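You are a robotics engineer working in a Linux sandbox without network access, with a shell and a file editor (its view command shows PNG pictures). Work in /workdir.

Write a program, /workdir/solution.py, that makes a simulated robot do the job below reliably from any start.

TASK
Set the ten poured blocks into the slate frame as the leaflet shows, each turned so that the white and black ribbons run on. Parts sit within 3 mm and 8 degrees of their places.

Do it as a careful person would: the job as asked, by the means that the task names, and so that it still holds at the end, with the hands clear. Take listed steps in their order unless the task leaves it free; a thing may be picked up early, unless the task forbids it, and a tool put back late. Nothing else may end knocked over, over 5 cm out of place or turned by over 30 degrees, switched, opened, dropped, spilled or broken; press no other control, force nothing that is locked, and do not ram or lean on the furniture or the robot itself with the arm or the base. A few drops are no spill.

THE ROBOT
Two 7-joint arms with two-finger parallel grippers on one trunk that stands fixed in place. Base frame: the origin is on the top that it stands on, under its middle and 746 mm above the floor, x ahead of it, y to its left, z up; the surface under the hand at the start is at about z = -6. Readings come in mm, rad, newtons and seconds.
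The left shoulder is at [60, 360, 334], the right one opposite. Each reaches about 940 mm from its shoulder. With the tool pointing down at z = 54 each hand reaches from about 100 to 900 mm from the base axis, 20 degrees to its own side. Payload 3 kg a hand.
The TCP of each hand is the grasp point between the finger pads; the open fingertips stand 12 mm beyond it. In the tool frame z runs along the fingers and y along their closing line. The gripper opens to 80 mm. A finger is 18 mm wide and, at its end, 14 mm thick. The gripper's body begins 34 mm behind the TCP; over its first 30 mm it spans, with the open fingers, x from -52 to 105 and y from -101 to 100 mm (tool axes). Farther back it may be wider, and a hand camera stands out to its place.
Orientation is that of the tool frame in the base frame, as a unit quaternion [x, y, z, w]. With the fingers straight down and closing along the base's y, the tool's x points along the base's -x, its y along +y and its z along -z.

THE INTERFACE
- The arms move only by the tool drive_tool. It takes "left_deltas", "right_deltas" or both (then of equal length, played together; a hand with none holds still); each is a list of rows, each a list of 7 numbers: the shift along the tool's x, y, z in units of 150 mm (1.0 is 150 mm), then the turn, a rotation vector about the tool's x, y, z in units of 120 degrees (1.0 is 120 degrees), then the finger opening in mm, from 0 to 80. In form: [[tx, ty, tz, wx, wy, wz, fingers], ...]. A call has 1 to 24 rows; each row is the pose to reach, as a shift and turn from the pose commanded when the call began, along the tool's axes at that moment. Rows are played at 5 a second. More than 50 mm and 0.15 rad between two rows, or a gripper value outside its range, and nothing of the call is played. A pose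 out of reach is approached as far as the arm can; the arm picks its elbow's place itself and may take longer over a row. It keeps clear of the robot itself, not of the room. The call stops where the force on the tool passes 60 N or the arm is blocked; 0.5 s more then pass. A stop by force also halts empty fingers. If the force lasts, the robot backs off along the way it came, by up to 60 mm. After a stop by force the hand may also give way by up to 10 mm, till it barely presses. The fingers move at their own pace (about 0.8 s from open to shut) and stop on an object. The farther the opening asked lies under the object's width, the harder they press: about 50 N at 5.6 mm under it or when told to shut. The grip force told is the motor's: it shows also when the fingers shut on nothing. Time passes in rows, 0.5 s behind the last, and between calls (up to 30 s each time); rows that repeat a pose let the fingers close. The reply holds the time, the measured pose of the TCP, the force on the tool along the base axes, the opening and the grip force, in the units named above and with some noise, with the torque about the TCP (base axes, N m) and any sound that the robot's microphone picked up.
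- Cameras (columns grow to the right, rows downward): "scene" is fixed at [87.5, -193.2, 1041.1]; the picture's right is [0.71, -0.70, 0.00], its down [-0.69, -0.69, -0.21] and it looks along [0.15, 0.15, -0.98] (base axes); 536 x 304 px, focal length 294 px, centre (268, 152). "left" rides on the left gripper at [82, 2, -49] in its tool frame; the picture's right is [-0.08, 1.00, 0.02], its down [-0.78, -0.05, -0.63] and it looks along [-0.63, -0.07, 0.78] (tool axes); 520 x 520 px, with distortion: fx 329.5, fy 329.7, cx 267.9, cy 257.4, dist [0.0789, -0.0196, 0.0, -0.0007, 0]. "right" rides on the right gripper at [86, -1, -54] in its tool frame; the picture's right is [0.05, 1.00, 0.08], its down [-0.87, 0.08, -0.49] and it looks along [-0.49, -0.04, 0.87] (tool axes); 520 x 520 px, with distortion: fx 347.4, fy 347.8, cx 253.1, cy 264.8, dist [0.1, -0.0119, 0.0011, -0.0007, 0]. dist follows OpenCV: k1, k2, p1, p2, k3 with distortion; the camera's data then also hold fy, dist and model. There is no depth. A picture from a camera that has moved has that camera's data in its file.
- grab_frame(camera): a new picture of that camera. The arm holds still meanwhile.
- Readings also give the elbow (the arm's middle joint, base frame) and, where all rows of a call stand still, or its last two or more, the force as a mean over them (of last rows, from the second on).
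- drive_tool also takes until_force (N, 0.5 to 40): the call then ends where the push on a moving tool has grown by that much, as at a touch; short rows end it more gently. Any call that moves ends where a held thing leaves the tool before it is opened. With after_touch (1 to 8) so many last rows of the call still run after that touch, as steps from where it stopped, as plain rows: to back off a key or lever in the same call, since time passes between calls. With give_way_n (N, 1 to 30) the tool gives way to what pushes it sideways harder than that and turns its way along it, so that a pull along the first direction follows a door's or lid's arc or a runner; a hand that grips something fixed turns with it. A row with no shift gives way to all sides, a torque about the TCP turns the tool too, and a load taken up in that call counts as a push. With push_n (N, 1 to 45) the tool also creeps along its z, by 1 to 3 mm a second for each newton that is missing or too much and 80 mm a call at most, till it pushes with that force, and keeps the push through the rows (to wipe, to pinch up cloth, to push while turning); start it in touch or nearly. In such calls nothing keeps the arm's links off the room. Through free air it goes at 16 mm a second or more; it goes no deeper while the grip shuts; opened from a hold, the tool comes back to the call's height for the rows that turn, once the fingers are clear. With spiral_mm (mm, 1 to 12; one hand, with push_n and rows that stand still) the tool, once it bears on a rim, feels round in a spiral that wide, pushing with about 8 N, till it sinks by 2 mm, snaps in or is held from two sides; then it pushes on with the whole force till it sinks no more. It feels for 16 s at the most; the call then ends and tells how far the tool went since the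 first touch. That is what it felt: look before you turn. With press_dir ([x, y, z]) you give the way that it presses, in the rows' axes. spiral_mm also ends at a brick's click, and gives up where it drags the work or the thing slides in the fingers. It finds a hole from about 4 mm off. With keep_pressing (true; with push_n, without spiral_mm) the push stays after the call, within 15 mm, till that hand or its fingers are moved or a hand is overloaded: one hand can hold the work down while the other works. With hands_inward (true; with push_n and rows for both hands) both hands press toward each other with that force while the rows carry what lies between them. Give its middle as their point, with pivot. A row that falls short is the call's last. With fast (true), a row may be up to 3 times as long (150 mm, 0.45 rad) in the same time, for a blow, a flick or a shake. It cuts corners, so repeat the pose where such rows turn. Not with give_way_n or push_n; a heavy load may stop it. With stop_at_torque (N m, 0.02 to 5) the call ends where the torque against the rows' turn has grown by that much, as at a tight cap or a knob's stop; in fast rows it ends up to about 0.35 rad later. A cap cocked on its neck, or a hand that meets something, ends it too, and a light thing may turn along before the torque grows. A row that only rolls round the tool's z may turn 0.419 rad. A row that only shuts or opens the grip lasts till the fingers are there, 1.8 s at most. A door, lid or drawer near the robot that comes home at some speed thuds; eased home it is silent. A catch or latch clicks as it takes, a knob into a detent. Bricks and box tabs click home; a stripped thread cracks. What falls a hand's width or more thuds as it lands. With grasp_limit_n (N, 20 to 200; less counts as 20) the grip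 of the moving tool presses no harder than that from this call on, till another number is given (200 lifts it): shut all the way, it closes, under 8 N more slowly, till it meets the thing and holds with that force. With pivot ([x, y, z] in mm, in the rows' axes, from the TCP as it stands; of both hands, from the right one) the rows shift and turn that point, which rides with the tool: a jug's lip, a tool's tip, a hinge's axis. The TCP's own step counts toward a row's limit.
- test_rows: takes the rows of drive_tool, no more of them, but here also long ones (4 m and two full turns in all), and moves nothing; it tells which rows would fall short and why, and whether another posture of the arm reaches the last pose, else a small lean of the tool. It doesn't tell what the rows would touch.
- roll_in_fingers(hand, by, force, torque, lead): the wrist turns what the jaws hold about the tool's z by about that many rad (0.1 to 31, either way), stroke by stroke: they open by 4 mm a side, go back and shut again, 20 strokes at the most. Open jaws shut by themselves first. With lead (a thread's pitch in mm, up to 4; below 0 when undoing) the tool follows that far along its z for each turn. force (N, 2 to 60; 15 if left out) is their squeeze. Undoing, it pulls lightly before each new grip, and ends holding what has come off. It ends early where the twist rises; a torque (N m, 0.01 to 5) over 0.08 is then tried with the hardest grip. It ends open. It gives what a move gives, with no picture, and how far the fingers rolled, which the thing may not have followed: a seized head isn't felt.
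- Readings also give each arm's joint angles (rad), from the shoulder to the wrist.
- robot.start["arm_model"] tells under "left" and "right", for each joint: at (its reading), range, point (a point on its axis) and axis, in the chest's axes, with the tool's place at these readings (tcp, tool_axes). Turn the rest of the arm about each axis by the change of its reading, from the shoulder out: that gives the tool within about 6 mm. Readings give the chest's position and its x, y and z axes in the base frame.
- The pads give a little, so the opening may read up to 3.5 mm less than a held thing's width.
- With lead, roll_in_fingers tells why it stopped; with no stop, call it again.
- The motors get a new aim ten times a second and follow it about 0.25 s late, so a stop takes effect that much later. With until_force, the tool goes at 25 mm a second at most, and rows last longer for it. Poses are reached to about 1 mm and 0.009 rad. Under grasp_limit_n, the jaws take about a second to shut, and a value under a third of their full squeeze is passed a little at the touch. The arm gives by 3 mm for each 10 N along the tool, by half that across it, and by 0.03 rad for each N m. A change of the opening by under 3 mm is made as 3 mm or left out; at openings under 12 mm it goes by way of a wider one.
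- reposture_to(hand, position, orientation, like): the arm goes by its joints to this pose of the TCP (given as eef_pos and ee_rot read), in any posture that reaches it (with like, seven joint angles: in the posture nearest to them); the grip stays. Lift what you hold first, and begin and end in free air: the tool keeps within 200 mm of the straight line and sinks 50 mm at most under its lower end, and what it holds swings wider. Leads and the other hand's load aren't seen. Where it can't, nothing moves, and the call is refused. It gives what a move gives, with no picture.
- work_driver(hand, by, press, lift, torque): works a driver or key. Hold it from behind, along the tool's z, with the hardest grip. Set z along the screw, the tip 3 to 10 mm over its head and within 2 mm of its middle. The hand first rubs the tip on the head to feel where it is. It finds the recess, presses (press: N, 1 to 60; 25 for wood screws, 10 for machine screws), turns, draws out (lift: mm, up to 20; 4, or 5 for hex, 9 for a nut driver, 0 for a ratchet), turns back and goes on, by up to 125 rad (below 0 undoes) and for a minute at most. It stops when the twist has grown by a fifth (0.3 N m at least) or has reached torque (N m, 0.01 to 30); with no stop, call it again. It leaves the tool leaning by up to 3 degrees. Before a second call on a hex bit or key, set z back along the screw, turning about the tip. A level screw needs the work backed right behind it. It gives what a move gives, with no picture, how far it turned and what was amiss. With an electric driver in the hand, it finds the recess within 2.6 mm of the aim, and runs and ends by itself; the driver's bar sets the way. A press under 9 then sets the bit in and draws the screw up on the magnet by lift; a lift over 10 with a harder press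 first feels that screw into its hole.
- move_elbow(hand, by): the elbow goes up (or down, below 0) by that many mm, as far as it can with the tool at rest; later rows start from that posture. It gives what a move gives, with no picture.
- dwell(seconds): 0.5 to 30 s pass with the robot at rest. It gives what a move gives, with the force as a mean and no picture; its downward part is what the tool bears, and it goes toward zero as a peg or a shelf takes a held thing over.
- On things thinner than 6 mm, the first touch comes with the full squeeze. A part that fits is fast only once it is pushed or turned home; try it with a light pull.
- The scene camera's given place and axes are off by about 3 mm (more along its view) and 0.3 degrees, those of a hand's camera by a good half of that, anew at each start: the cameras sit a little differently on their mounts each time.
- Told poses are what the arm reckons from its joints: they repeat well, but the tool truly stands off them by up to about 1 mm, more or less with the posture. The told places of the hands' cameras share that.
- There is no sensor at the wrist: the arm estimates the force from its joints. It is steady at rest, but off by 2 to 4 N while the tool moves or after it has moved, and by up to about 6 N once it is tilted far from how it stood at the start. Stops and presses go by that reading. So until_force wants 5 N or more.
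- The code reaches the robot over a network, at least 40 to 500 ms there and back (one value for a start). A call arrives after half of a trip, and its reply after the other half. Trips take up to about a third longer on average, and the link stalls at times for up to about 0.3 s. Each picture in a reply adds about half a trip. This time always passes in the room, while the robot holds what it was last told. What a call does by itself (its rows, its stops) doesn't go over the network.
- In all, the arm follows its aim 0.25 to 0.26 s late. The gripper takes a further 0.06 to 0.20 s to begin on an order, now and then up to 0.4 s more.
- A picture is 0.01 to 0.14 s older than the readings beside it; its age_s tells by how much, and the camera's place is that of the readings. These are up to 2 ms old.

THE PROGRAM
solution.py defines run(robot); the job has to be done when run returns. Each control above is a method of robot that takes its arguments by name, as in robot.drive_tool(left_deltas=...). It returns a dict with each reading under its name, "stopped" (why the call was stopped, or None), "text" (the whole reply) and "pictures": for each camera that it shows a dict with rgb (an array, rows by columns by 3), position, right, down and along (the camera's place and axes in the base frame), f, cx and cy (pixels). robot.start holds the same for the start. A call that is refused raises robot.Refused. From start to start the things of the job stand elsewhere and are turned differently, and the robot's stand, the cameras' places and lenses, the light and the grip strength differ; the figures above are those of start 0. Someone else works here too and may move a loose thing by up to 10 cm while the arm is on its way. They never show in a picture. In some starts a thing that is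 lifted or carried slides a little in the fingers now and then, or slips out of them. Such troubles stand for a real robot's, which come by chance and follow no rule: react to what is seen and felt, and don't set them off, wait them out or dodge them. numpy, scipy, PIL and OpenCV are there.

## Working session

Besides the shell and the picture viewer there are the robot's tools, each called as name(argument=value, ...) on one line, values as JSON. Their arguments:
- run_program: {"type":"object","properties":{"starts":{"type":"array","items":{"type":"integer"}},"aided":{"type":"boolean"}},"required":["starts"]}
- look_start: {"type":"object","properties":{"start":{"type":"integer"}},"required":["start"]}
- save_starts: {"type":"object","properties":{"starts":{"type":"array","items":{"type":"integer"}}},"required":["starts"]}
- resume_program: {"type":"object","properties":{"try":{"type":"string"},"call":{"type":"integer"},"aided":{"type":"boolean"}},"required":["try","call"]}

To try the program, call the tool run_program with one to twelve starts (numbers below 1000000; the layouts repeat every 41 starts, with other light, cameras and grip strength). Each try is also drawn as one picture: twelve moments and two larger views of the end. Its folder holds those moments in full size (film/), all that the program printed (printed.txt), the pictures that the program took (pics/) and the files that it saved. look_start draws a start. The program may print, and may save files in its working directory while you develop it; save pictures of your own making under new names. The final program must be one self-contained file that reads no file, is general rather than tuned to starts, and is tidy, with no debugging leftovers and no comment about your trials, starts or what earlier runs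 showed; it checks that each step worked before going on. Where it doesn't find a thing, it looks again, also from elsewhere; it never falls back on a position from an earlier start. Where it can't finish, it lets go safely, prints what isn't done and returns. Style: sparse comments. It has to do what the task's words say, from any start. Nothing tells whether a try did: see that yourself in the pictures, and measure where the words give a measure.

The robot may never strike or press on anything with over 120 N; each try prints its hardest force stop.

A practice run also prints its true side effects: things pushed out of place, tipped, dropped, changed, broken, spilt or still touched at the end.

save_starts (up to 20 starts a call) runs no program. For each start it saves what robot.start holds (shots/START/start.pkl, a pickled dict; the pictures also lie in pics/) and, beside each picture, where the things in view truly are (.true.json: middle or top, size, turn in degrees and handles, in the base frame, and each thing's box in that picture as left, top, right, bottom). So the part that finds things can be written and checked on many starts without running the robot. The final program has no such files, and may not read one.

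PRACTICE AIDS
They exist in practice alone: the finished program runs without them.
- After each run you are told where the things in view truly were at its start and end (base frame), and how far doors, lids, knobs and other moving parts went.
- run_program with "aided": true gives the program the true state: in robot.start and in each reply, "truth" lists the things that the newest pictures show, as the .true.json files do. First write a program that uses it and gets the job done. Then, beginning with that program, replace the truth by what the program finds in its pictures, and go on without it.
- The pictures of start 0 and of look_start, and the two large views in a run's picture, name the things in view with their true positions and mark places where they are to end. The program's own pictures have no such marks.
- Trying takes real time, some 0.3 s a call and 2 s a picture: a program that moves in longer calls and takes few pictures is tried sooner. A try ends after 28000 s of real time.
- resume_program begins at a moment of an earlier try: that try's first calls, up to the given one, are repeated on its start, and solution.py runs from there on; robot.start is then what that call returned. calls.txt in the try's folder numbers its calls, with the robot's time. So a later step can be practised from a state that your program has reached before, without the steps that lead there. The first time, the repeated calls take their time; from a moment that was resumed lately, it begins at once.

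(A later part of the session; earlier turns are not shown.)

```bash
cd /workdir; wc -l src/*.py; cat src/d_job.py
```

```text
  172 src/a_head.py
  283 src/b_motion.py
  167 src/c1_core.py
  608 src/c2_eyes.py
  677 src/d_job.py
 1907 total


# ---------------------------------------------------------------- the job

PARKED = [-0.48, 0, 2.02, 0, 2.04, 0.07]  # all joints but the first
FIRST_LOOKS = (((330, 260, 500, -0.25, 0.3), (300, -110, 500, 0.25, 0.3)),
               ((330, 360, 500, 0.45, 0.3), (330, -200, 500, -0.3, 0.3)),
               ((400, 260, 480, -0.8, 0.1), (400, -150, 480, 0.7, 0.1)))
SEATING_LEANS = (0, 0.15, -0.15, 0.3, -0.3)
LEANS = np.linspace(-0.45, 0.95, 8)
STEEP_LEANS = (0.3, 0.55)  # with these a camera looks about straight down
LONGEST_SLIDE = 42.0
MOST_SETBACKS, MOST_SWEEPS = 20, 4
SEARCH_TARGETS = ((150, -170), (150, 170), (300, 0), (600, 400), (400, -300), (300, 520), (550, 0), (220, -480))


class Setback(Exception):
    """A step did not work out; the scene has to be looked at again."""


class Transfer:
    """A plan to fetch a block and carry it to a place."""

    def __init__(self, cost, hand, grip, opening, slanted, fetch, carry, source, place):
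        self.cost, self.hand, self.grip, self.opening, self.slanted = cost, hand, grip, opening, slanted
        self.fetch, self.carry, self.source, self.place = fetch, carry, source, place


class Mover:
    """Drives the arms. One arm works at a time while the other is parked."""

    def __init__(self, robot, scene):
        self.robot, self.state, self.scene = robot, robot.start, scene
        self.arms = {hand: Arm(hand, robot.start) for hand in HANDS}
        self.planner = Planner(scene, self.arms)
        self.opening = dict.fromkeys(HANDS, 80.0)

    def joints(self, hand):
        return np.array(self.state[hand + "_joint angles"])

    def rotation(self, hand):
        return Rotation.from_quat(self.state[hand + "_ee_rot"])

    def pose(self, hand):
        return pose_of(self.state[hand + "_eef_pos"], self.rotation(hand).as_matrix())

    def grips_block(self, hand):
        return abs(self.state[hand + "_opening"] + 1 - self.scene.unit) < 3.5 and self.state[hand + "_finger_force"] > 5

    def rows(self, hand, poses):
        back = self.rotation(hand).inv()
        shifts = back.apply(poses[:, :3] - self.pose(hand)[:3]) / 150
        turns = (back * Rotation.from_matrix(tool_axes(poses))).as_rotvec()
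        for i in range(1, len(turns)):
            if np.linalg.norm(turns[i] - turns[i - 1]) > np.pi:  # past a half turn, go on the same way round
                turns[i] *= 1 - 2 * np.pi / np.linalg.norm(turns[i])
        turns /= np.radians(120)
        return {hand + "_deltas": np.column_stack([shifts, turns, np.full(len(poses), self.opening[hand])]).tolist()}

    def between(self, hand, waypoints, pace):
        """Poses from here through the waypoints, pace times a full row apart."""
        last, poses = self.pose(hand), []
        last[3] = waypoints[0][3] - wrap(waypoints[0][3] - last[3])
        for pose in waypoints:
            count = max(1, int(np.ceil(row_count(last, pose) / pace)))
            poses.extend(np.linspace(last, pose, count + 1)[1:])
            last = pose
        return np.array(poses)

    def is_at(self, hand, pose, tolerance=4):
        miss = self.pose(hand) - pose
        return np.linalg.norm(miss[:3]) < tolerance and abs(wrap(miss[3:])).max() < tolerance / 160

    def drive(self, hand, waypoints, pace=1.0, **options):
        """Returns whether the last waypoint was reached without a stop."""
        poses = self.between(hand, waypoints, pace)
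        for chunk in np.array_split(poses, np.ceil(len(poses) / 22)):
            self.state = self.robot.drive_tool(**self.rows(hand, chunk), **options)
            if not self.state["stopped"] and not self.is_at(hand, chunk[-1]):
                self.state = self.robot.dwell(seconds=0.5)
                if not self.is_at(hand, chunk[-1]) and self.is_at(hand, chunk[-1], 20):
                    rest = self.between(hand, chunk[-1:], 0.1)
                    self.state = self.robot.drive_tool(**self.rows(hand, rest), **options)
            if self.state["stopped"] or not self.is_at(hand, chunk[-1]):
                return False
        return True

    def move(self, hand, waypoints, pace=1.0):
        if not self.drive(hand, waypoints, pace):
            raise Setback(f"the {hand} hand fell short: {self.state['stopped'] or 'out of reach'}")

    def set_fingers(self, hand, opening):
        self.opening[hand] = float(opening)
        self.state = self.robot.drive_tool(**{hand + "_deltas": [[0.0] * 6 + [self.opening[hand]]] * 2})

    def allowed(self, hand, waypoints):
        poses = self.between(hand, waypoints, 8)
        return len(poses) <= 24 and "short" not in self.robot.test_rows(**self.rows(hand, poses))["text"]

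    def find_route(self, hand, goals, loaded=False):
        """The best route to any of the goals (hover, last) that the robot agrees to."""
        trips = [(self.joints(hand), self.pose(hand), *goal) for goal in goals]
        for detours in (3, 40 // len(goals) + 8):
            found = self.planner.routes(hand, trips, self.joints(other(hand)), loaded, detours)
            for route in cheapest(route for routes in found for route in routes[:6])[:10]:
                if self.allowed(hand, route.waypoints):
                    return route
        return None

    def go(self, hand, goals):
        """Goes to the handiest of the poses; returns whether any could be reached."""
        route = self.find_route(hand, [(goal, goal) for goal in goals])
        if route:
            self.move(hand, route.waypoints[:-1])
        return route is not None

    def swing(self, hand, goal):
        """Goes to a posture by the joints, if that way is clear; returns whether it got there."""
        start = self.joints(hand)
        if not self.planner.swing_is_clear(hand, start, goal, self.joints(other(hand))):
            return False
        steps = np.linspace(start, goal, int(np.abs(goal - start).max() / 1.6) + 2)[1:]
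        for joints, position, axes in zip(steps, *self.arms[hand].forward(steps)[:2]):
            try:
                self.state = self.robot.reposture_to(hand=hand, position=position.tolist(), like=joints.tolist(),
                                                     orientation=Rotation.from_matrix(axes).as_quat().tolist())
            except self.robot.Refused:
                return False
            if self.state["stopped"]:
                raise Setback(f"the {hand} arm was stopped: {self.state['stopped']}")
        return True

    def park(self, hand):
        arm = self.arms[hand]
        postures = [np.r_[outward * np.sign(arm.base[1]), PARKED] for outward in (0.35, 0, -0.4, -0.8, -1.1)]
        postures = [joints for joints in postures if self.planner.is_roomy(hand, joints)]
        if any(np.abs(self.joints(hand) - joints).max() < 0.25 for joints in postures[:1]):
            return
        for _ in range(3):
            for joints in postures:
                if self.swing(hand, joints):
                    return
                position = arm.forward(joints[None])[0][0]
                if self.go(hand, [np.r_[position, joints[0], 0.45]]):
                    self.swing(hand, joints)
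                    return
            here = self.pose(hand)
            self.go(hand, [np.r_[arm.base + 450 * turn(bearing)[:2, 0], here[2] + 50, yaw, 0.2]
                           for bearing in arm.bearing(here) + np.array([-0.5, 0, 0.5]) for yaw in (here[3], bearing)])
        raise Setback(f"the {hand} arm finds no way to park")

    def park_both(self):
        for hand in HANDS:
            self.park(hand)


class Job:
    def __init__(self, robot):
        self.scene = Scene()
        self.mover = Mover(robot, self.scene)
        self.planner = self.mover.planner
        self.eyes = Eyes(robot, self.scene)
        self.load = None
        self.vain_sweeps = 0
        self.slid = 0.0            # how far the frame has been drawn
        self.on_table = []         # points known to lie on the table's top
        self.attempt = None        # block, hand and side of the grip in work
        self.failures = Counter()  # by attempt

    # ---- looking

    def look(self, hand):
        return self.eyes.take(hand, self.mover.state)

    def look_at(self, hand, target, distance, yaws, leans):
        """A list with one picture of the target, or with none if the hand can't get there."""
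        poses = np.array([[0, 0, 0, yaw, lean] for yaw in yaws for lean in leans], float)
        poses[:, :3] = target - tool_axes(poses) @ self.eyes.focus(hand, distance)
        self.mover.park(other(hand))
        self.mover.opening[hand] = 80.0
        return [self.look(hand)] if self.mover.go(hand, poses) else []

    def hands_by_reach(self, point):
        return sorted(HANDS, key=lambda hand: abs(np.linalg.norm(point[:2] - self.mover.arms[hand].base) - 480))

    def look_down(self, point, distance, side=0.0, leans=STEEP_LEANS):
        target = np.append(point[:2], self.scene.table + 20)
        for spins, hand in product(((0, -0.4, 0.4), (-1.2, 1.2, -2.2, 2.2)), self.hands_by_reach(target)):
            yaws = self.mover.arms[hand].bearing(target) + side + np.array(spins)
            if views := self.look_at(hand, target, distance, yaws, leans):
                return views
        return []

    def overview(self):
        self.mover.park_both()
        return [self.look(hand) for hand in HANDS]

    def find_leaflet(self):
        mover, views = self.mover, []
        for hand in HANDS:
            mover.move(hand, [raised(mover.pose(hand), max(0, 430 - mover.pose(hand)[2]))])
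        for left, right in FIRST_LOOKS:
            stations = {"left": np.array(left), "right": np.array(right)}
            for hand in sorted(HANDS, key=lambda hand: abs(mover.pose(hand)[1] - stations[hand][1])):
                mover.go(hand, [stations[hand]])
            views += [self.look(hand) for hand in HANDS]
            if self.eyes.find_leaflet(views):
                return views
        raise Setback("the leaflet was not found")

    def read_leaflet(self):
        scene = self.scene
        panel, yaw = on_leaflet(np.zeros((1, 2)), scene.leaflet, scene.table)[0], scene.leaflet[2] + np.pi / 2
        for (distance, side), hand in product(((230, 0), (280, 0.3), (280, -0.3)), self.hands_by_reach(panel)):
            for view in self.look_at(hand, panel, distance, yaw + side + np.array([0, -0.15, 0.15]), (-0.3, -0.1)):
                if self.eyes.read_leaflet(view):
                    return
        scene.leaflet = None
        raise Setback("the leaflet could not be read")

    def find_frame(self, views):
        targets = iter(SEARCH_TARGETS)
        while not self.eyes.find_frame(views):
            target = next(targets, None)
            if target is None:
                raise Setback("the frame was not found")
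            views += self.look_down(np.array(target), 480)

    def calibrate(self, views):
        """Looks at the frame from several sides, for its size and place and for the cameras' true mounts."""
        centre = self.scene.frame_box()[0]
        for hand in HANDS:
            for yaws, leans in (((-1.5, -1.2), (0.3, 0.1)), ((0, -0.3, 0.3), (0.6, 0.75)), ((1.5, 1.2), (0.3, 0.1)),
                                ((0.3, 0, 0.6), (-0.15, 0))):
                views += self.look_at(hand, centre, 260, self.mover.arms[hand].bearing(centre) + np.array(yaws), leans)
        if not self.eyes.calibrate(views):
            raise Setback("the frame could not be measured")

    def hints_in(self, views):
        """Notes the blocks that show, and tells where doubtful faces or bare wood may be missing ones."""
        eyes = self.eyes
        faces = eyes.find_blocks(views)[1]
        return faces + eyes.faces_on_frame(views) + eyes.lumps(views) if views and self.scene.missing() else []

    def search_at(self, spot):
        """Looks for a missing block at a spot, from up to three sides. Returns new hints."""
        known, views = len(self.scene.blocks), []
        for side, leans in ((0, STEEP_LEANS), (1.4, (0, 0.2)), (-1.4, (0, 0.2))):
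            views += self.look_down(spot, 250, side, leans)
            hints = self.hints_in(views)
            near = [hint for hint in hints if is_near(hint, spot, 60)]
            if len(self.scene.blocks) > known or len(views) > 1 and not near:
                return hints
            spot = near[0] if near else spot
        if near:
            self.eyes.find_stray(views, spot)
        return hints

    def find_blocks(self, views=()):
        """While a block is missing, looks closer at hints, those near lost blocks first, then all over the table."""
        scene, visited, sweep = self.scene, [], list(SEARCH_TARGETS)
        hints = self.hints_in(views)
        while scene.missing() and sweep and self.vain_sweeps < MOST_SWEEPS:
            former = [place for k, place in scene.lost.items() if k not in scene.blocks]
            likely = [hint for hint in hints if any(is_near(hint, place, 150) for place in former)]
            spots = [spot for spot in likely + former + hints if not any(is_near(spot, seen, 40) for seen in visited)]
            if spots and len(visited) < 4 + (len(SEARCH_TARGETS) - len(sweep)) // 2:
                visited.append(spots[0])
                hints += self.search_at(spots[0])
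            else:
                hints = self.hints_in(self.look_down(np.array(sweep.pop(0)), 430)) + hints
        self.vain_sweeps += bool(scene.missing())

    def get_bearings(self):
        scene = self.scene
        views = self.find_leaflet() if scene.leaflet is None else []
        views += self.overview()
        self.find_frame(views)
        self.calibrate(views)
        self.read_leaflet()
        self.find_blocks(views)
        x, y, yaw, width = scene.leaflet
        recognised = [place[:2] for k, place in scene.blocks.items() if self.eyes.certainty[k]]
        leaflet_ends = [[x, y] + side * width * turn(yaw)[:2, 0] for side in (-0.5, 0.5)]
        self.on_table = [[0, 0], scene.frame[:2], *recognised, *leaflet_ends]

    # ---- planning

    def openings(self, k, grip, place):
        """The widest finger opening and the kind of approach that leave room round a block."""
        pose = raised(grip.pose(self.scene, k, place), 1)
        for spare in (24, 14, 9) if abs(place[4]) > 0.15 else (14, 9, 5):
            opening = self.scene.unit + spare
            if self.planner.hand_gap(pose, opening, k) < 1.5:
                continue
            for slanted in ((False, True) if abs(grip.lean) > 0.25 else (False,)):
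                way = np.linspace(pose, grip.hover(self.scene, k, place, slanted), 5)[1:]
                if all(self.planner.hand_gap(step, opening, k) > 1.5 for step in way):
                    return opening, slanted
        return None

    def can_let_go(self, k, grip, place):
        pose = raised(grip.pose(self.scene, k, place), 2 if place[2] > self.scene.table else -3)
< truncated lines 311-378 >
...     if not self.seating_grips(k) or self.direct(k, option.place):
                    yield option

    def rightings(self, k):
        """Ways to take a tumbled block to a free spot, rolled toward lying face up if it can be."""
        scene, source = self.scene, self.scene.blocks[k]
        _, half, deep = scene.half_size(k)
        points = [np.array([-x * half, 0, z * (deep - 3)]) for x in (0, 0.4, 0.86) for z in (-1, -0.5, 0, 0.5, 1)]
        for rolling, spot, angles in product((True, False), self.free_spots(k)[:3], readings(block_axes(source))):
            place, roll = np.r_[source[:3], angles], angles[2]
            end = max(0 if roll < 1.85 else np.pi / 2, roll - (LEANS[-1] - LEANS[0])) if rolling else roll
            grips = [Tipping(side, lean, point, roll) for side, lean, point in product((0, 2), LEANS, points)
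                     if LEANS[0] - 0.01 < lean + (1 - side) * (end - roll) < LEANS[-1] + 0.01]
            grips = [grip for grip in grips
                     if block_axes(place) @ grip.point @ tool_axes(grip.pose(scene, k, place))[:, 2] < 3]
            yield from self.transfers(k, place, grips, self.places_at(spot, end), 8)[:2]

    def ways_aside(self, k):
        return self.rightings(k) if is_tumbled(self.scene.blocks[k]) else self.relays(k)

    def in_the_way(self, k):
        """The neighbours without which block k could be taken."""
        blocks = self.scene.blocks
        for j in [j for j in blocks if j != k and is_near(blocks[j], blocks[k], 1.6 * self.scene.unit)]:
            place = blocks.pop(j)
            frees = next(self.ways_aside(k), None)
            blocks[j] = place
            if frees:
                yield j

    def agreed(self, options):
        """The first option whose whole way the robot agrees to."""
        for option in islice(options, 12):
            fetch, carry = option.fetch.waypoints, option.carry.waypoints
            if self.mover.allowed(option.hand, [*fetch, fetch[2], *carry]):
                return option
        return None

    # ---- handling

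    def pick(self, k, option):
        """Returns False, with empty hands, if the block lies so differently that it needs a new plan."""
        scene, mover, hand, grip = self.scene, self.mover, option.hand, option.grip
        scene.blocks[k] = option.source
        mover.opening[hand] = option.opening
        mover.move(hand, option.fetch.waypoints[:-1])
        if not self.eyes.locate_block(self.look(hand), k):
            self.failures[self.attempt] += 1
            scene.forget(k)
            return False
        source = scene.blocks[k]
        pose, hover = grip.pose(scene, k, source), grip.hover(scene, k, source, option.slanted)
        cramped = self.planner.hand_gap(raised(pose, 1), option.opening, k) < 0.7
        if cramped or not is_near(source, option.source, 10, 0.15):
            return False
        mover.move(hand, [hover, pose + (hover - pose) * 18 / (hover[2] - pose[2])], 0.6)
        if mover.drive(hand, [pose], 0.09, until_force=9):
            mover.set_fingers(hand, 0)
        if not mover.grips_block(hand):
            mover.set_fingers(hand, min(80, max(option.opening, mover.state[hand + "_opening"] + 4)))
            mover.drive(hand, [hover], 0.5)
            raise Setback(f"the {NAMES[k]} was not caught")
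        self.load = Load(scene, hand, k, grip, mover.pose(hand))
        scene.seated.discard(k)
        out = self.planner.way_out(source, 4)
        mover.move(hand, [raised(pose, 3), raised(pose, 5) + out, hover + out], 0.5)
        return True

    def carry(self, place):
        scene, mover, load = self.scene, self.mover, self.load
        goal = load.grip.hover(scene, load.k, place, False), load.grip.pose(scene, load.k, place)
        route = mover.find_route(load.hand, [goal], loaded=True)
        if route is None:
            raise Setback(f"there is no way to carry the {NAMES[load.k]}")
        mover.move(load.hand, route.waypoints[:-1])

    def look_at_load(self):
        view = self.look(self.load.hand)
        if not self.mover.grips_block(self.load.hand) or not self.eyes.locate_load(view, self.load):
            raise Setback(f"the {NAMES[self.load.k]} is not in the fingers as it should be")
        return view

    def let_go(self, place):
        mover, load, self.load = self.mover, self.load, None
        self.scene.blocks[load.k] = place
        mover.set_fingers(load.hand, self.scene.unit + 7)
        mover.move(load.hand, [raised(mover.pose(load.hand), 55)], 0.6)

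    def lower(self, place):
        """Lowers the load till it rests, and lets it go."""
        mover, hand = self.mover, self.load.hand
        pose = self.load.pose(self.scene, place)
        mover.move(hand, [np.r_[pose[:2], mover.pose(hand)[2], pose[3:]]], 0.6)
        mover.drive(hand, [raised(pose, -1)], 0.09, until_force=6)
        self.let_go(place)

    def set_down(self, place):
        """Puts the load on the table. Unless it is sure to lie as planned, it then counts as lost."""
        load = self.load
        self.carry(place)
        located = self.eyes.locate_load(self.look(load.hand), load)
        if not self.mover.grips_block(load.hand):
            raise Setback(f"the {NAMES[load.k]} has left the fingers")
        self.lower(place)
        if not located or is_tumbled(load.source):
            self.scene.forget(load.k)

    def aim(self):
        """The tool's pose that seats the load, from the load and the frame as they show side by side."""
        mover, load = self.mover, self.load
        views = [self.look_at_load()]
        if not (self.eyes.shows_frame_well(views[0]) and self.eyes.track_frame(views)):
            low = mover.pose(load.hand)
            mover.drive(load.hand, [raised(low, 60)], 0.6)
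            views.append(self.look_at_load())
            if not self.eyes.track_frame(views):
                raise Setback("the frame is not where it was")
            mover.move(load.hand, [low], 0.6)
        return load.pose(self.scene, self.scene.seat(load.k))

    def press_home(self, hand, seated):
        """Pushes on gently for as long as the block sinks; returns how far it stays above its seat."""
        scene, mover = self.scene, self.mover
        beside = RIM if HEIGHTS[self.load.k] == LOW else FLOOR + LOW
        goal = raised(seated, max(-1.5, scene.table + beside * scene.unit + TIP_GAP + tip_depth(seated[4]) - seated[2]))
        if goal[2] - seated[2] > (RIM - FLOOR) * scene.unit / 2:
            raise Setback(f"the {NAMES[self.load.k]} is held too deep to go in")
        for _ in range(3):
            before = mover.pose(hand)[2]
            mover.drive(hand, [goal], 0.045, until_force=6)
            if mover.pose(hand)[2] - max(goal[2], seated[2]) < 1.5 or before - mover.pose(hand)[2] < 0.7:
                break
        return mover.pose(hand)[2] - seated[2]

    def slide_frame(self, hand):
        """Draws the frame out by the held block where an arm's foot bars some of its pockets."""
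        scene, mover, planner = self.scene, self.mover, self.planner
        shift = max((planner.way_out(scene.seat(k), 24) for k in range(10)), key=np.linalg.norm)
        length = min(np.linalg.norm(shift), LONGEST_SLIDE - self.slid)
        if length < 6:
            return
        start = mover.pose(hand)
        shift *= length / np.linalg.norm(shift)
        slab = Eyes.lay(FOOT_EDGES[:, 0], self.eyes.known_frame()) + shift[:3]
        if scene.leaflet_distance(slab).min() > ROOM_GAP and mover.allowed(hand, [start + shift]) \
                and planner.room_gap(place_balls(HAND_BALLS, start + shift), HAND_BALLS[:, 3]) > ROOM_GAP:
            mover.drive(hand, [start + shift], 0.09, until_force=25)
            moved = (mover.pose(hand) - start)[:2]
            self.slid += np.linalg.norm(moved)
            scene.move_frame(scene.frame + np.append(moved, 0))

    def insert(self, place):
        scene, mover, hand, k = self.scene, self.mover, self.load.hand, self.load.k
        self.carry(place)
        depth, height = (RIM - FLOOR) * scene.unit, mover.pose(hand)[2]
        for nudge in ((0, 0), (0.9, 0), (-0.9, 0), (0, 0.9), (0, -0.9)):
            seated = self.aim()
            seated[:2] += turn(seated[3])[:2, :2] @ nudge
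            over = np.r_[seated[:2], height, seated[3:]]
            mover.move(hand, [over, raised(seated, depth + 7)], 0.5)
            for gap in (4.5, 3):
                mover.move(hand, [raised(seated, depth + gap)], 0.5)
            if self.press_home(hand, seated) < depth / 2 and mover.grips_block(hand):
                self.slide_frame(hand)
                self.let_go(scene.seat(k))
                self.confirm(k, hand)
                return
            mover.move(hand, [over], 0.5)
        raise Setback(f"the {NAMES[k]} does not go in")

    def confirm(self, k, hand=None):
        """Counts a block as seated once it is seen so, from where that hand is or from a side."""
        scene, eyes = self.scene, self.eyes
        for side in (None, 0.0, 1.4) if hand else (0.0, 1.4):
            for view in [self.look(hand)] if side is None else self.look_down(scene.seat(k), 190, side):
                scene.blocks[k] = scene.seat(k)
                if eyes.locate_block(view, k):
                    eyes.track_frame([view])
                    if scene.is_in_seat(k, scene.blocks[k]):
                        scene.seated.add(k)
                        scene.blocks[k] = scene.seat(k)
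                        return
        scene.forget(k)
        raise Setback(f"the {NAMES[k]} does not sit right")

    def transfer(self, k, options, put):
        """Tries the first option that the robot agrees to; returns whether there was one."""
        option = self.agreed(options)
        if option:
            self.attempt = k, option.hand, option.grip.side
            if self.pick(k, option):
                put(option.place)
            self.attempt = None
        return option is not None

    def advance(self, waiting):
        """Does one transfer for one of the waiting blocks."""
        scene = self.scene
        self.find_blocks()
        self.mover.park_both()
        known = sorted((k for k in waiting if k in scene.blocks), key=scene.lies_plainly)
        for k in known:
            if scene.is_in_seat(k, scene.blocks[k]):
                return self.confirm(k)
            if not self.seating_grips(k):
                continue
            if not is_tumbled(scene.blocks[k]) and self.transfer(k, self.direct(k, scene.blocks[k]), self.insert):
                return
            if any(self.transfer(j, self.ways_aside(j), self.set_down) for j in chain([k], self.in_the_way(k))):
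                return
        strays = [j for j in scene.blocks if j not in scene.seated and not scene.lies_plainly(j)]
        if any(self.transfer(j, self.ways_aside(j), self.set_down) for j in strays):
            return
        for k in known + strays:
            scene.forget(k)
        raise Setback("no block that is due can be found and reached")

    def inspect(self, first_looks=()):
        """Looks over the frame; seated blocks that no view shows in their pockets count as loose again."""
        scene, unseen = self.scene, set(self.scene.seated)
        for views in chain(first_looks, (self.look_down(scene.frame, 270, side) for side in (0, 1.4, -1.4))):
            if views and not self.eyes.track_frame(views):
                self.find_frame(views + self.overview())
            seen, _ = self.eyes.find_blocks(views, True)
            unseen -= {k for k, place in seen.items() if scene.is_in_seat(k, place)}
            if not unseen:
                break
        for k in unseen:
            scene.forget(k)
        self.mover.park_both()

    def put_back(self):
        """Sets the load down on a free spot, else where it came from, else on whatever is below."""
        scene, mover, load = self.scene, self.mover, self.load
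        here = mover.pose(load.hand)
        mover.drive(load.hand, [raised(here, max(0, scene.table + 80 - here[2]))], 0.5)
        places = [place for spot in self.free_spots(load.k)[:2] for place in self.places_at(spot, load.source[5])]
        for place in [*places, load.source] if load.source[2] < scene.table + 5 else places:
            with suppress(Setback):
                return self.set_down(place)
            if not self.load or not mover.grips_block(load.hand):
                return
        here = mover.pose(load.hand)
        tops = [centre[2] + half[2] for centre, half, yaw in scene.boxes(load.k)
                if box_distance(np.append(here[:2], centre[2]), centre, half, yaw) < scene.unit]
        yaw = here[3] - load.grip.side * np.pi / 2
        self.lower(np.r_[here[:2], max(tops, default=scene.table), yaw, 0, load.source[5]])
        scene.forget(load.k)

    def free_hands(self):
        """Puts back what is held and lifts the hands."""
        scene, mover, load = self.scene, self.mover, self.load
        if load:
            mover.set_fingers(load.hand, 0)
            if mover.grips_block(load.hand):
                self.put_back()
            if self.load:
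                self.load = None
                scene.forget(load.k)
                scene.lost[load.k] = np.r_[mover.pose(load.hand)[:4], 0, 0]
        for hand in HANDS:
            if mover.pose(hand)[2] < scene.table + 70:
                mover.drive(hand, [raised(mover.pose(hand), 55)], 0.6)

    def recover(self):
        self.failures[self.attempt] += 1
        self.free_hands()
        if self.on_table:
            views = self.overview()
            self.inspect([views])
            self.find_blocks(views)

    def waiting(self):
        """The blocks of the leaflet's first unfinished step."""
        return next((left for step in STEPS if (left := [k for k in step if k not in self.scene.seated])), [])

    def work(self):
        if not self.on_table:
            self.get_bearings()
        for _ in range(30):
            if self.waiting():
                self.advance(self.waiting())
            if not self.waiting():
                self.inspect()
            if not self.waiting():
                return
        raise Setback("the work does not get on")

    def run(self):
        for setbacks in range(MOST_SETBACKS):
            try:
                if setbacks:
                    self.recover()
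                self.work()
                print("All ten blocks sit in the frame as the leaflet shows.")
                return
            except Exception as trouble:  # whatever went wrong, the hands must not be left holding a block
                print(f"{type(trouble).__name__}: {trouble}")
        with suppress(Setback, self.mover.robot.Refused):
            self.free_hands()
            self.mover.park_both()
        loose = [NAMES[k] for k in range(10) if k not in self.scene.seated]
        print("Not done:", "setting the " + ", ".join(loose) if loose else "the last check of the picture")


def run(robot):
    Job(robot).run()
```

```bash
cd /workdir; sed -n 305,382p src/d_job.py
```

```text
    def transfers(self, k, source, grips, places, detours):
        """Ways to take block k from the source to one of the places, cheapest first."""
        scene, mover, options = self.scene, self.mover, []
        usable = [(grip, *room) for grip in grips if (room := self.openings(k, grip, source))]
        for hand in HANDS:
            start, idle = (mover.joints(hand), mover.pose(hand)), mover.joints(other(hand))
            trips = [(*start, grip.hover(scene, k, source, slanted), grip.pose(scene, k, source))
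                     for grip, _, slanted in usable]
            fetches = self.planner.routes(hand, trips, idle, False, detours)
            picks = [(routes[0], *use) for routes, use in zip(fetches, usable) if routes]
            picks = sorted(picks, key=lambda pick: pick[0].cost)[:max(2, 16 // len(places))]
            pairs = [(pick, place) for pick in picks for place in places if self.can_let_go(k, pick[1], place)]
            trips = [(fetch.joints, fetch.waypoints[2], grip.hover(scene, k, place, False), grip.pose(scene, k, place))
                     for (fetch, grip, _, _), place in pairs]
            carries = self.planner.routes(hand, trips, idle, True, detours)
            for routes, ((fetch, grip, opening, slanted), place) in zip(carries, pairs):
                if routes:
                    awkward = 60 * abs(grip.lean) + abs(grip.shift) + 2 * (scene.unit + 14 - opening)
                    cost = fetch.cost + routes[0].cost + awkward + 30 * self.failures[k, hand, grip.side]
                    options.append(Transfer(cost, hand, grip, opening, slanted, fetch, routes[0], source, place))
        return cheapest(options)

    def seating_grips(self, k, leans=SEATING_LEANS):
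        scene, seat = self.scene, self.scene.seat(k)
        taken = any(is_near(seat, place, scene.unit) for j, place in scene.blocks.items() if j != k)
        if taken or self.planner.way_out(seat, 0).any():
            return []
        grips = [Grip(side, lean, 0, False) for side in range(4) for lean in leans]
        return [grip for grip in grips if self.can_let_go(k, grip, seat)]

    def direct(self, k, source):
        options = []
        for leans, detours in (((0,), 3), (SEATING_LEANS, 10)):
            options += self.transfers(k, source, self.seating_grips(k, leans), [self.scene.seat(k)], detours)
            if any(option.cost < 80 for option in options):
                break
        return cheapest(options)

    def free_spots(self, k):
        """Clear places amid the things on the table, best first."""
        scene = self.scene
        hull = cv2.convexHull(np.float32(self.on_table))
        grid = np.array([[x, y, scene.table + 5] for x in range(100, 800, 20) for y in range(-500, 640, 20)
                         if cv2.pointPolygonTest(hull, (x, y), True) > 15])
        room = np.min([box_distance(grid, *box) for box in scene.boxes(k)] + [scene.leaflet_distance(grid) - 50], 0)
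        reach = np.array([np.linalg.norm(grid[:, :2] - arm.base, axis=1) for arm in self.mover.arms.values()])
        awkward = (np.maximum(310 - reach, 0) + np.maximum(reach - 720, 0)).sum(0) + np.maximum(230 - grid[:, 0], 0)
        way = sum(np.linalg.norm(grid[:, :2] - end[:2], axis=1) for end in (scene.blocks[k], scene.seat(k)))
        cost = awkward + 0.1 * way + 3 * np.maximum(80 - room, 0)
        spots = []
        for i in np.argsort(cost):
            if room[i] > 0.75 * scene.unit + 15 and all(np.linalg.norm(grid[i, :2] - spot) > 100 for spot in spots):
                spots.append(grid[i, :2])
        return spots[:6]

    def places_at(self, spot, roll):
        return [np.r_[spot, self.scene.table, self.scene.frame[2] + i * np.pi / 2, 0, roll] for i in range(4)]

    def relays(self, k):
        """Ways to set block k down on a free spot, from which it can then go to its pocket if that is free."""
        scene, source = self.scene, self.scene.blocks[k]
        grips = [Grip(side, lean, shift, deep) for side in range(4) for deep in {True, source[2] < scene.table + 5}
                 for lean in (0, 0.25, -0.2, 0.5, -0.35, 0.7, -0.45, 0.85) for shift in (0, -7, 7, -14, 14)]
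        for spot in self.free_spots(k):
            for option in self.transfers(k, source, grips, self.places_at(spot, 0), 8)[:6]:
                if not self.seating_grips(k) or self.direct(k, option.place):
                    yield option

    def rightings(self, k):
        """Ways to take a tumbled block to a free spot, rolled toward lying face up if it can be."""
        scene, source = self.scene, self.scene.blocks[k]
        _, half, deep = scene.half_size(k)
        points = [np.array([-x * half, 0, z * (deep - 3)]) for x in (0, 0.4, 0.86) for z in (-1, -0.5, 0, 0.5, 1)]
        for rolling, spot, angles in product((True, False), self.free_spots(k)[:3], readings(block_axes(source))):
            place, roll = np.r_[source[:3], angles], angles[2]
            end = max(0 if roll < 1.85 else np.pi / 2, roll - (LEANS[-1] - LEANS[0])) if rolling else roll
            grips = [Tipping(side, lean, point, roll) for side, lean, point in product((0, 2), LEANS, points)
```

```bash
cd /workdir; sed -n 1,330p src/c2_eyes.py
```

```text
# ---------------------------------------------------------------- finding things

SLAB_INSIDE = np.array(list(product(np.linspace(-2.95, 2.95, 7), (-1.36, -0.6, 0.4, 1.36))))
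SLAB_AROUND = pieces(ring(0, SLAB + 0.2, 0), 0.8).mean(1)[:, :2]
PANEL_EDGES = pieces(np.concatenate([ring(0, SLAB, 0), ring(BRASS_AT, BRASS, 0)]
                                    + [ring(pocket, 0.495, 0) for pocket in POCKETS]), 0.8)[..., :2]
TOP_EDGES = pieces(np.concatenate([ring(0, SLAB, RIM), ring(BRASS_AT, BRASS, BRASS_TOP)]
                                  + [ring(pocket, POCKET, RIM) for pocket in POCKETS]), 0.35)
FOOT_EDGES = pieces(ring(0, SLAB, 0), 0.35)
FLOOR_EDGES = pieces(ring(0, POCKET, FLOOR), 0.35)
ROUNDING = 0.024  # of a block's edges
MOUNT_SPREAD, POSE_SPREAD = np.repeat([1.1, 0.002], 3), np.repeat([0.4, 0.0007], 3)

# A block's face is compared on a disc of points, which fits on it at any turn.
FACE_STEPS, FACE_YAWS = 15, np.arange(36) * np.pi / 18
DISC = np.array([(x, y) for y in range(-7, 8) for x in range(-7, 8) if x * x + y * y <= 50]) / FACE_STEPS
SHADING = np.float32(np.linalg.qr(np.hstack([np.tile(np.eye(3), (len(DISC), 1)), np.repeat(DISC, 3, 0)]))[0])
LEVELS = (FLOOR, RIM, FLOOR + LOW, FLOOR + TALL)  # where a block's underside can rest on the frame
SURE, LIKELY, DOUBTFUL, POSSIBLE = 0.85, 0.77, 0.68, 0.57  # likenesses of a face
TABLE_CORNERS = np.array([[-100, -600], [920, 740]])
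TABLE_GRID = np.array(list(product(range(100, 600, 15), range(-400, 560, 15), [0])), float)

# A cube's corners, its sides' normals with the face first, and points on these sides.
CUBE = np.array(list(product((-1, 1), repeat=3)))
SIDES = np.array([np.roll([0, 0, sign], axis) for axis in range(3) for sign in (1, -1)])
SKIN = np.array([[np.roll([u, v, sign], axis) for u, v in product((-0.85, -0.3, 0.3, 0.85), repeat=2)]
                 for axis in range(3) for sign in (1, -1)])
ON_A_LEVEL, ANY_WAY = np.array([1, 1, 0, 0, 0, 1]), np.ones(6)  # the shifts and turns that are free


def describe(faces):
    """Each face's pattern, as a unit vector free of shading in which colour counts most, and its tint."""
    faces = np.sqrt(faces + 5)
    mean = faces.mean(1)
    patterns = (faces - 0.55 * faces.mean(2, keepdims=True)).reshape(len(faces), -1)
    patterns -= patterns @ SHADING @ SHADING.T
    return patterns / (np.linalg.norm(patterns, axis=1, keepdims=True) + 1e-3), mean / mean.mean(1, keepdims=True) - 1


def block_edges(height, eye):
    """The pieces of a rounded block's outline and creases that show from the eye, in its own axes."""
    inner = np.array([0.5, 0.5, height / 2]) - ROUNDING
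    top, bottom = ring(0, inner[:2], inner[2]), ring(0, inner[:2], -inner[2])
    edges = pieces(np.concatenate([top, bottom, np.stack([bottom[:, 0], top[:, 0]], 1)]), 0.2)
    middles = edges.mean(1)
    normals = np.sign(middles) * np.isclose(np.abs(middles), inner)
    facing = normals * (eye - middles)
    sides = (facing > 0).sum(1, keepdims=True)
    outward = normals * np.where(sides == 2, 1, np.abs(facing).sum(1, keepdims=True) - np.abs(facing))
    return (edges + ROUNDING * (outward / np.linalg.norm(outward, axis=1, keepdims=True))[:, None])[sides[:, 0] > 0]


def stood_at(x, y, yaw, side, back, z):
    return np.stack([x + side * np.cos(yaw) - back * np.sin(yaw), y + side * np.sin(yaw) + back * np.cos(yaw), z], -1)


def on_leaflet(points, leaflets, table):
    """Where points of the view from above lie, for one leaflet (x, y, yaw, width) or an array of them."""
    x, y, yaw, width = np.moveaxis(leaflets, -1, 0)[..., None]
    side, up = (PANEL_AT + PANEL_UNIT * points).T
    side, up = side * width, up * width
    return stood_at(x, y, yaw, side, up * np.cos(LEAFLET_SLOPE), table + up * np.sin(LEAFLET_SLOPE))


def on_frame(points, frames, table):
    """Where points of the frame's top lie, for an array of frames (x, y, yaw, block width)."""
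    x, y, yaw, unit = np.moveaxis(frames, -1, 0)[..., None]
    side, back = points[:, 0] * unit, points[:, 1] * unit
    return stood_at(x, y, yaw, side, back, table + RIM * unit + np.zeros_like(side))


def find_slabs(views, cues, place, size, yaws, hidden):
    """Likely places (x, y, yaw, size) of a dark slab on light ground. place(points, places) lays its points out."""
    points = np.vstack([SLAB_INSIDE, SLAB_AROUND])
    pattern = np.r_[-np.ones(len(SLAB_INSIDE)), np.ones(len(SLAB_AROUND))].astype(np.float32)
    images = [[cv2.GaussianBlur(cue, None, 1.5) for cue in cues(*cv2.split(view.log))] for view in views]

    def rate(middles):
        places = middles.copy()
        places[:, :2] = 2 * middles[:, :2] - place(np.zeros((1, 2)), middles)[:, 0, :2]
        laid, total = place(points, places), 0
        for view, layers in zip(views, images):
            pixels = view.project(laid)
            seen = view.shows(pixels)
            count = seen.sum(1, keepdims=True) + 1e-3
            wanted, *shown = (seen * (values - (seen * values).sum(1, keepdims=True) / count)
                              for values in [pattern] + [remap(layer, pixels) for layer in layers])
            for values in shown:
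                likeness = (values * wanted).sum(1) / np.sqrt(((values ** 2).sum(1) + 0.1) * ((wanted ** 2).sum(1) + 1))
                total = total + np.maximum(likeness - 0.2, 0) ** 2 * seen.mean(1) ** 2
        return total, places

    grid = np.array(list(product(np.arange(100, 900, 15.0), np.arange(-600, 700, 15.0), [0], [size])))
    spots = np.column_stack([grid[:, :2], np.full(len(grid), place(np.zeros((1, 2)), grid[:1])[0, 0, 2])])
    darker = np.zeros(len(grid), bool)
    for view, layers in zip(views, images):
        contrast = cv2.blur(sum(layers), (151, 151)) - cv2.blur(sum(layers), (31, 31))
        darker |= (remap(contrast, view.project(spots)) > 0.06) & ~hidden(view, spots)
    if not darker.any():
        return []
    middles = np.concatenate([grid[darker] + [0, 0, yaw, 0] for yaw in yaws])
    scores = np.concatenate([rate(part)[0] for part in np.array_split(middles, len(middles) // 2000 + 1)])
    random, found = np.random.default_rng(0), []
    for _ in range(6):
        best = middles[scores.argmax()]
        scores[np.linalg.norm(middles[:, :2] - best[:2], axis=1) < 45] = 0
        for share in (1, 0.6, 0.3, 0.15):
            trials = np.vstack([best, best + random.normal(0, share, (250, 4)) * [8, 8, 0.1, 0.05 * size]])
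            trials[:, 3] = np.clip(trials[:, 3], 0.85 * size, 1.15 * size)
            rated, places = rate(trials)
            best = trials[rated.argmax()]
        found.append(places[rated.argmax()])
    return found


def facing(view, centres, axes):
    """How squarely each side of each block faces the camera."""
    sight = view.eye - centres
    return np.maximum(np.einsum("ni,nij->nj", sight / np.linalg.norm(sight, axis=1)[:, None], axes) @ SIDES.T, 0)


def evolve(rate, centres, turns, free, random):
    """The best middle and axes after ever finer random changes to the best ones."""
    for keep, share in ((30, 1), (30, 0.8), (20, 0.6), (10, 0.4), (6, 0.25), (2, 0.15), (1, 0)):
        parents = np.resize(np.argsort(-rate(centres, turns.as_matrix()))[:keep], 600)
        change = random.normal(0, share, (600, 6)) * np.repeat([6, 0.25], 3) * free * (np.arange(600) >= keep)[:, None]
        centres, turns = centres[parents] + change[:, :3], Rotation.from_rotvec(change[:, 3:]) * turns[parents]
    return centres[0], turns[0].as_matrix()


class Load:
    """A block in a hand, with its middle and axes in the tool's axes."""

    def __init__(self, scene, hand, k, grip, pose):
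        self.hand, self.k, self.grip, self.source = hand, k, grip, scene.blocks[k]
        tool = tool_axes(pose)
        self.centre = (scene.block_box(k)[0] - pose[:3]) @ tool * [1, 0, 1]
        self.axes = tool.T @ block_axes(np.r_[pose[:3], pose[3] - grip.side * np.pi / 2, 0, self.source[5]])

    def pose(self, scene, place):
        """The tool's pose that puts the block at that place, leaning little more or less than planned."""
        pose = pose_of(scene.block_box(self.k, place)[0], block_axes(place) @ self.axes.T)
        planned = self.grip.pose(scene, self.k, place)[4]
        pose[4] = np.clip(pose[4], planned - 0.15, planned + 0.15)
        pose[:3] -= tool_axes(pose) @ self.centre
        return pose


class Eyes:
    """Measures the scene in the pictures of the hands' cameras."""

    def __init__(self, robot, scene):
        self.robot, self.scene = robot, scene
        self.mounts = {hand: np.zeros(6) for hand in HANDS}
        self.patterns = self.tints = None
        self.certainty = np.zeros(10)

    def take(self, hand, state):
        return View(self.robot.grab_frame(camera=hand)["pictures"][hand], hand, state, self.mounts[hand])

    def focus(self, hand, distance):
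        """A point in the tool's axes that shows near the picture's middle, on the side away from the fingers."""
        start = self.robot.start
        camera = start["pictures"][hand]
        aim = np.array(camera["along"]) - 0.12 * np.array(camera["down"])
        point = camera["position"] + distance * aim / np.linalg.norm(aim)
        return Rotation.from_quat(start[hand + "_ee_rot"]).inv().apply(point - start[hand + "_eef_pos"])

    def behind_leaflet(self, view, points):
        if self.scene.leaflet is None:
            return np.zeros(points.shape[:-1], bool)
        x, y, yaw, width = self.scene.leaflet
        axes = Rotation.from_euler("xz", [LEAFLET_SLOPE, yaw]).as_matrix()
        half = np.array([0.5, 0.37, 0.005]) * width
        return behind_box(points, view.eye, [x, y, self.scene.table] + axes[:, 1] * half[1], half, axes)

    def hidden(self, view, points, without=()):
        covered = ~view.shows(view.project(points)) | self.behind_leaflet(view, points)
        for k in self.scene.blocks.keys() - set(without):
            centre, half, yaw = self.scene.block_box(k)
            covered |= behind_box(points, view.eye, centre, half + 2, turn(yaw))
        return covered

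    # ---- the leaflet

    def fit_leaflet(self, views, guess, spread):
        def lay(leaflet):
            return on_leaflet(PANEL_EDGES.reshape(-1, 2), leaflet[:4], self.scene.table + leaflet[4]).reshape(-1, 2, 3)

        guess = np.append(guess, 0)
        front = turn(guess[2]) @ [0, -np.sin(LEAFLET_SLOPE), np.cos(LEAFLET_SLOPE)]
        sight = [view.eye - lay(guess)[0, 0] for view in views]
        views = [view for view, way in zip(views, sight) if way @ front > 0.3 * np.linalg.norm(way)]
        seen = [view.shows(view.project(lay(guess))).all(1) for view in views]
        if sum(part.mean() for part in seen) < 0.6:
            return guess, 0.0
        return fit_edges(views, lambda leaflet: [view.project(lay(leaflet)[part]) for view, part in zip(views, seen)],
                         guess, spread, 3000, 10)

    def find_leaflet(self, views):
        guesses = find_slabs(views, lambda *rgb: [np.min(rgb, 0)], partial(on_leaflet, table=self.scene.table),
                             420, np.arange(-3.4, 0.3, 0.2), self.hidden)
        fits = [self.fit_leaflet(views, guess, np.array([3, 3, 0.04, 8, 3])) for guess in guesses]
        leaflet, support = max(fits, key=lambda fit: fit[1], default=(None, 0))
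        if support > 0.45:
            self.scene.leaflet = leaflet[:4]
        return support > 0.45

    def read_leaflet(self, view):
        """Cuts each block's face out of the leaflet's view from above, and turns it all ways round."""
        spread = np.array([4, 4, 0.03, 8, 0.7])
        leaflet, _ = self.fit_leaflet([view], self.scene.leaflet, 1.5 * spread)
        leaflet, support = self.fit_leaflet([view], leaflet[:4], spread)
        disc = np.concatenate([DISC @ turn(yaw)[:2, :2] for yaw in FACE_YAWS])
        foot = self.scene.table + leaflet[4]
        pixels = view.project(np.array([on_leaflet(pocket + disc, leaflet[:4], foot) for pocket in POCKETS]))
        if support < 0.5 or not view.shows(pixels).all():
            return False
        step = np.median(np.linalg.norm(np.diff(pixels[0], axis=0), axis=1))
        faces = remap(cv2.GaussianBlur(view.rgb, None, 0.4 * step), pixels).reshape(-1, len(DISC), 3)
        self.patterns, self.tints = (part.reshape(10, len(FACE_YAWS), -1) for part in describe(faces))
        self.scene.leaflet = leaflet[:4]
        return True

    # ---- the frame, as x, y, z, yaw and a block's width

    def known_frame(self):
        x, y, yaw = self.scene.frame
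        return np.array([x, y, self.scene.table, yaw, self.scene.unit])

    def adopt_frame(self, frame):
        self.scene.table, self.scene.unit = frame[2], frame[4]
        self.scene.move_frame(frame[[0, 1, 3]])

    @staticmethod
    def lay(edges, frame):
        return edges @ turn(frame[3]).T * frame[4] + frame[:3]

    def frame_edges(self, view, frame):
        """The visible pieces of the frame's edges, in its own axes."""
        eye = (view.eye - frame[:3]) @ turn(frame[3]) / frame[4]
        foot = ~behind_box(FOOT_EDGES, eye, [0, 0, RIM / 2], np.append(SLAB - 0.005, RIM / 2), np.eye(3)).any(1)
        edges = [TOP_EDGES, FOOT_EDGES[foot]]
        for pocket in np.column_stack([POCKETS, np.zeros(10)]):
            at_rim = FLOOR_EDGES + (eye - pocket - FLOOR_EDGES) * (RIM - FLOOR) / (eye[2] - FLOOR)
            edges.append(pocket + FLOOR_EDGES[np.abs(at_rim[..., :2]).max((1, 2)) < POCKET - 0.03])
        edges = halves(np.concatenate(edges)) if eye[2] < 4.5 else np.concatenate(edges)
        covered = self.hidden(view, self.lay(edges, frame), self.scene.seated)
        for k in self.scene.seated:
            half = np.array([1, 1, HEIGHTS[k]]) / 2
            covered |= behind_box(edges, eye, np.append(POCKETS[k], FLOOR + half[2]), half + 0.035, np.eye(3))
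        return edges[~covered.any(1)]

    def shows_frame_well(self, view):
        edges = self.frame_edges(view, self.known_frame())
        lengthwise = np.abs(edges[:, 1, 0] - edges[:, 0, 0]) > 0.01
        return min(lengthwise.sum(), (~lengthwise).sum()) >= 14

    def fit_frame(self, views, guess, spread, tries, reach):
        edges = [self.frame_edges(view, guess) for view in views]
        if sum(map(len, edges)) < 25:
            return guess, 0.0
        return fit_edges(views, lambda frame: [view.project(self.lay(part, frame)) for view, part in zip(views, edges)],
                         guess, spread, tries, reach)

    def track_frame(self, views):
        """Measures the frame anew near its known place, making sure that it isn't a whole pocket off."""
        known, spread = self.known_frame(), np.array([1.2, 1.2, 0.7, 0.008, 0])
        frame, support = self.fit_frame(views, known, spread, 800, 8)
        far, far_support = self.fit_frame(views, known, np.array([3.5, 3.5, 0.7, 0.025, 0]), 5000, 26)
        if far_support > support + 0.08:
            frame, support = self.fit_frame(views, far, spread, 0, 4)
        slips = [np.r_[turn(frame[3] + side * np.pi / 2)[:, 0] * PITCH * frame[4], 0, 0] for side in range(4)]
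        rival = max(self.fit_frame(views, frame + slip, spread, 0, 4)[1] for slip in slips)
        found = support > max(0.55, rival - 0.07)
        if found:
            self.adopt_frame(frame)
        return found

    def find_frame(self, views):
        scene = self.scene
        guesses = find_slabs(views, lambda r, g, b: [r, r - b], partial(on_frame, table=scene.table),
                             scene.unit, np.arange(0, np.pi, 0.2), self.hidden)
        guesses = [np.array([x, y, scene.table, yaw + way_round, unit if scene.frame is None else scene.unit])
                   for x, y, yaw, unit in guesses[:4] for way_round in (0, np.pi)]
        spread = np.array([3, 3, 3, 0.03, 1] if scene.frame is None else [4, 4, 0.7, 0.04, 0])
        if scene.frame is not None:
            guesses.append(self.known_frame())
        for view in views if scene.seated else []:
            for _, k, place in self.sightings(view, scene.seated, TABLE_CORNERS, FLOOR)[:3]:
                origin = place[:3] - turn(place[3]) @ [*POCKETS[k], FLOOR] * scene.unit
                guesses.append(np.r_[origin, place[3], scene.unit])
        fits = [self.fit_frame(views, guess, spread, 1500, 8) for guess in guesses]
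        if not fits:
            return False
        frame, support = self.unslipped(views, *max(fits, key=lambda fit: fit[1]), spread)
        if support > 0.6:
            self.adopt_frame(frame)
        return support > 0.6

    def unslipped(self, views, frame, support, spread):
        """The pockets also fit a column or a row off, or turned end for end: picks the best of these."""
        fits = [(frame, support)]
        for column, row, flipped in product(range(-2, 3), (-1, 0, 1), (0, 1)):
            shift = turn(frame[3]) @ [column * PITCH, row * PITCH + flipped * POCKETS[:2, 1].sum(), 0] * frame[4]
            fits.append(self.fit_frame(views, frame + np.r_[shift, flipped * np.pi, 0], spread, 0, 4))
        return self.fit_frame(views, max(fits, key=lambda fit: fit[1])[0], spread, 500, 6)

    def calibrate(self, views):
        """Fits the frame's place and size together with both cameras' mounts."""
        frame, sights = self.known_frame(), []
        for view in views:
            edges = self.frame_edges(view, frame)
            if len(edges) < 70:
                continue
            near, _ = self.fit_frame([view], frame, np.array([3, 3, 4, 0.015, 0]), 3000, 14)
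            laid = self.lay(edges, near)
            mount, support = fit_edges([view], lambda mount: [view.project(laid, mount)], view.mount, 2 * MOUNT_SPREAD)
            if support > 0.7:
                points = edges[::len(edges) // 20, 0]
                sights.append((view, points, view.project(self.lay(points, near), mount)))
        if len(sights) < 5:
            return False
        guess = np.r_[frame, np.zeros(12 + 6 * len(sights))]
        spread = np.r_[10, 10, 10, 0.1, 3, MOUNT_SPREAD, MOUNT_SPREAD, np.tile(POSE_SPREAD, len(sights))]

        def misses(change):
            values = guess + change * spread
```

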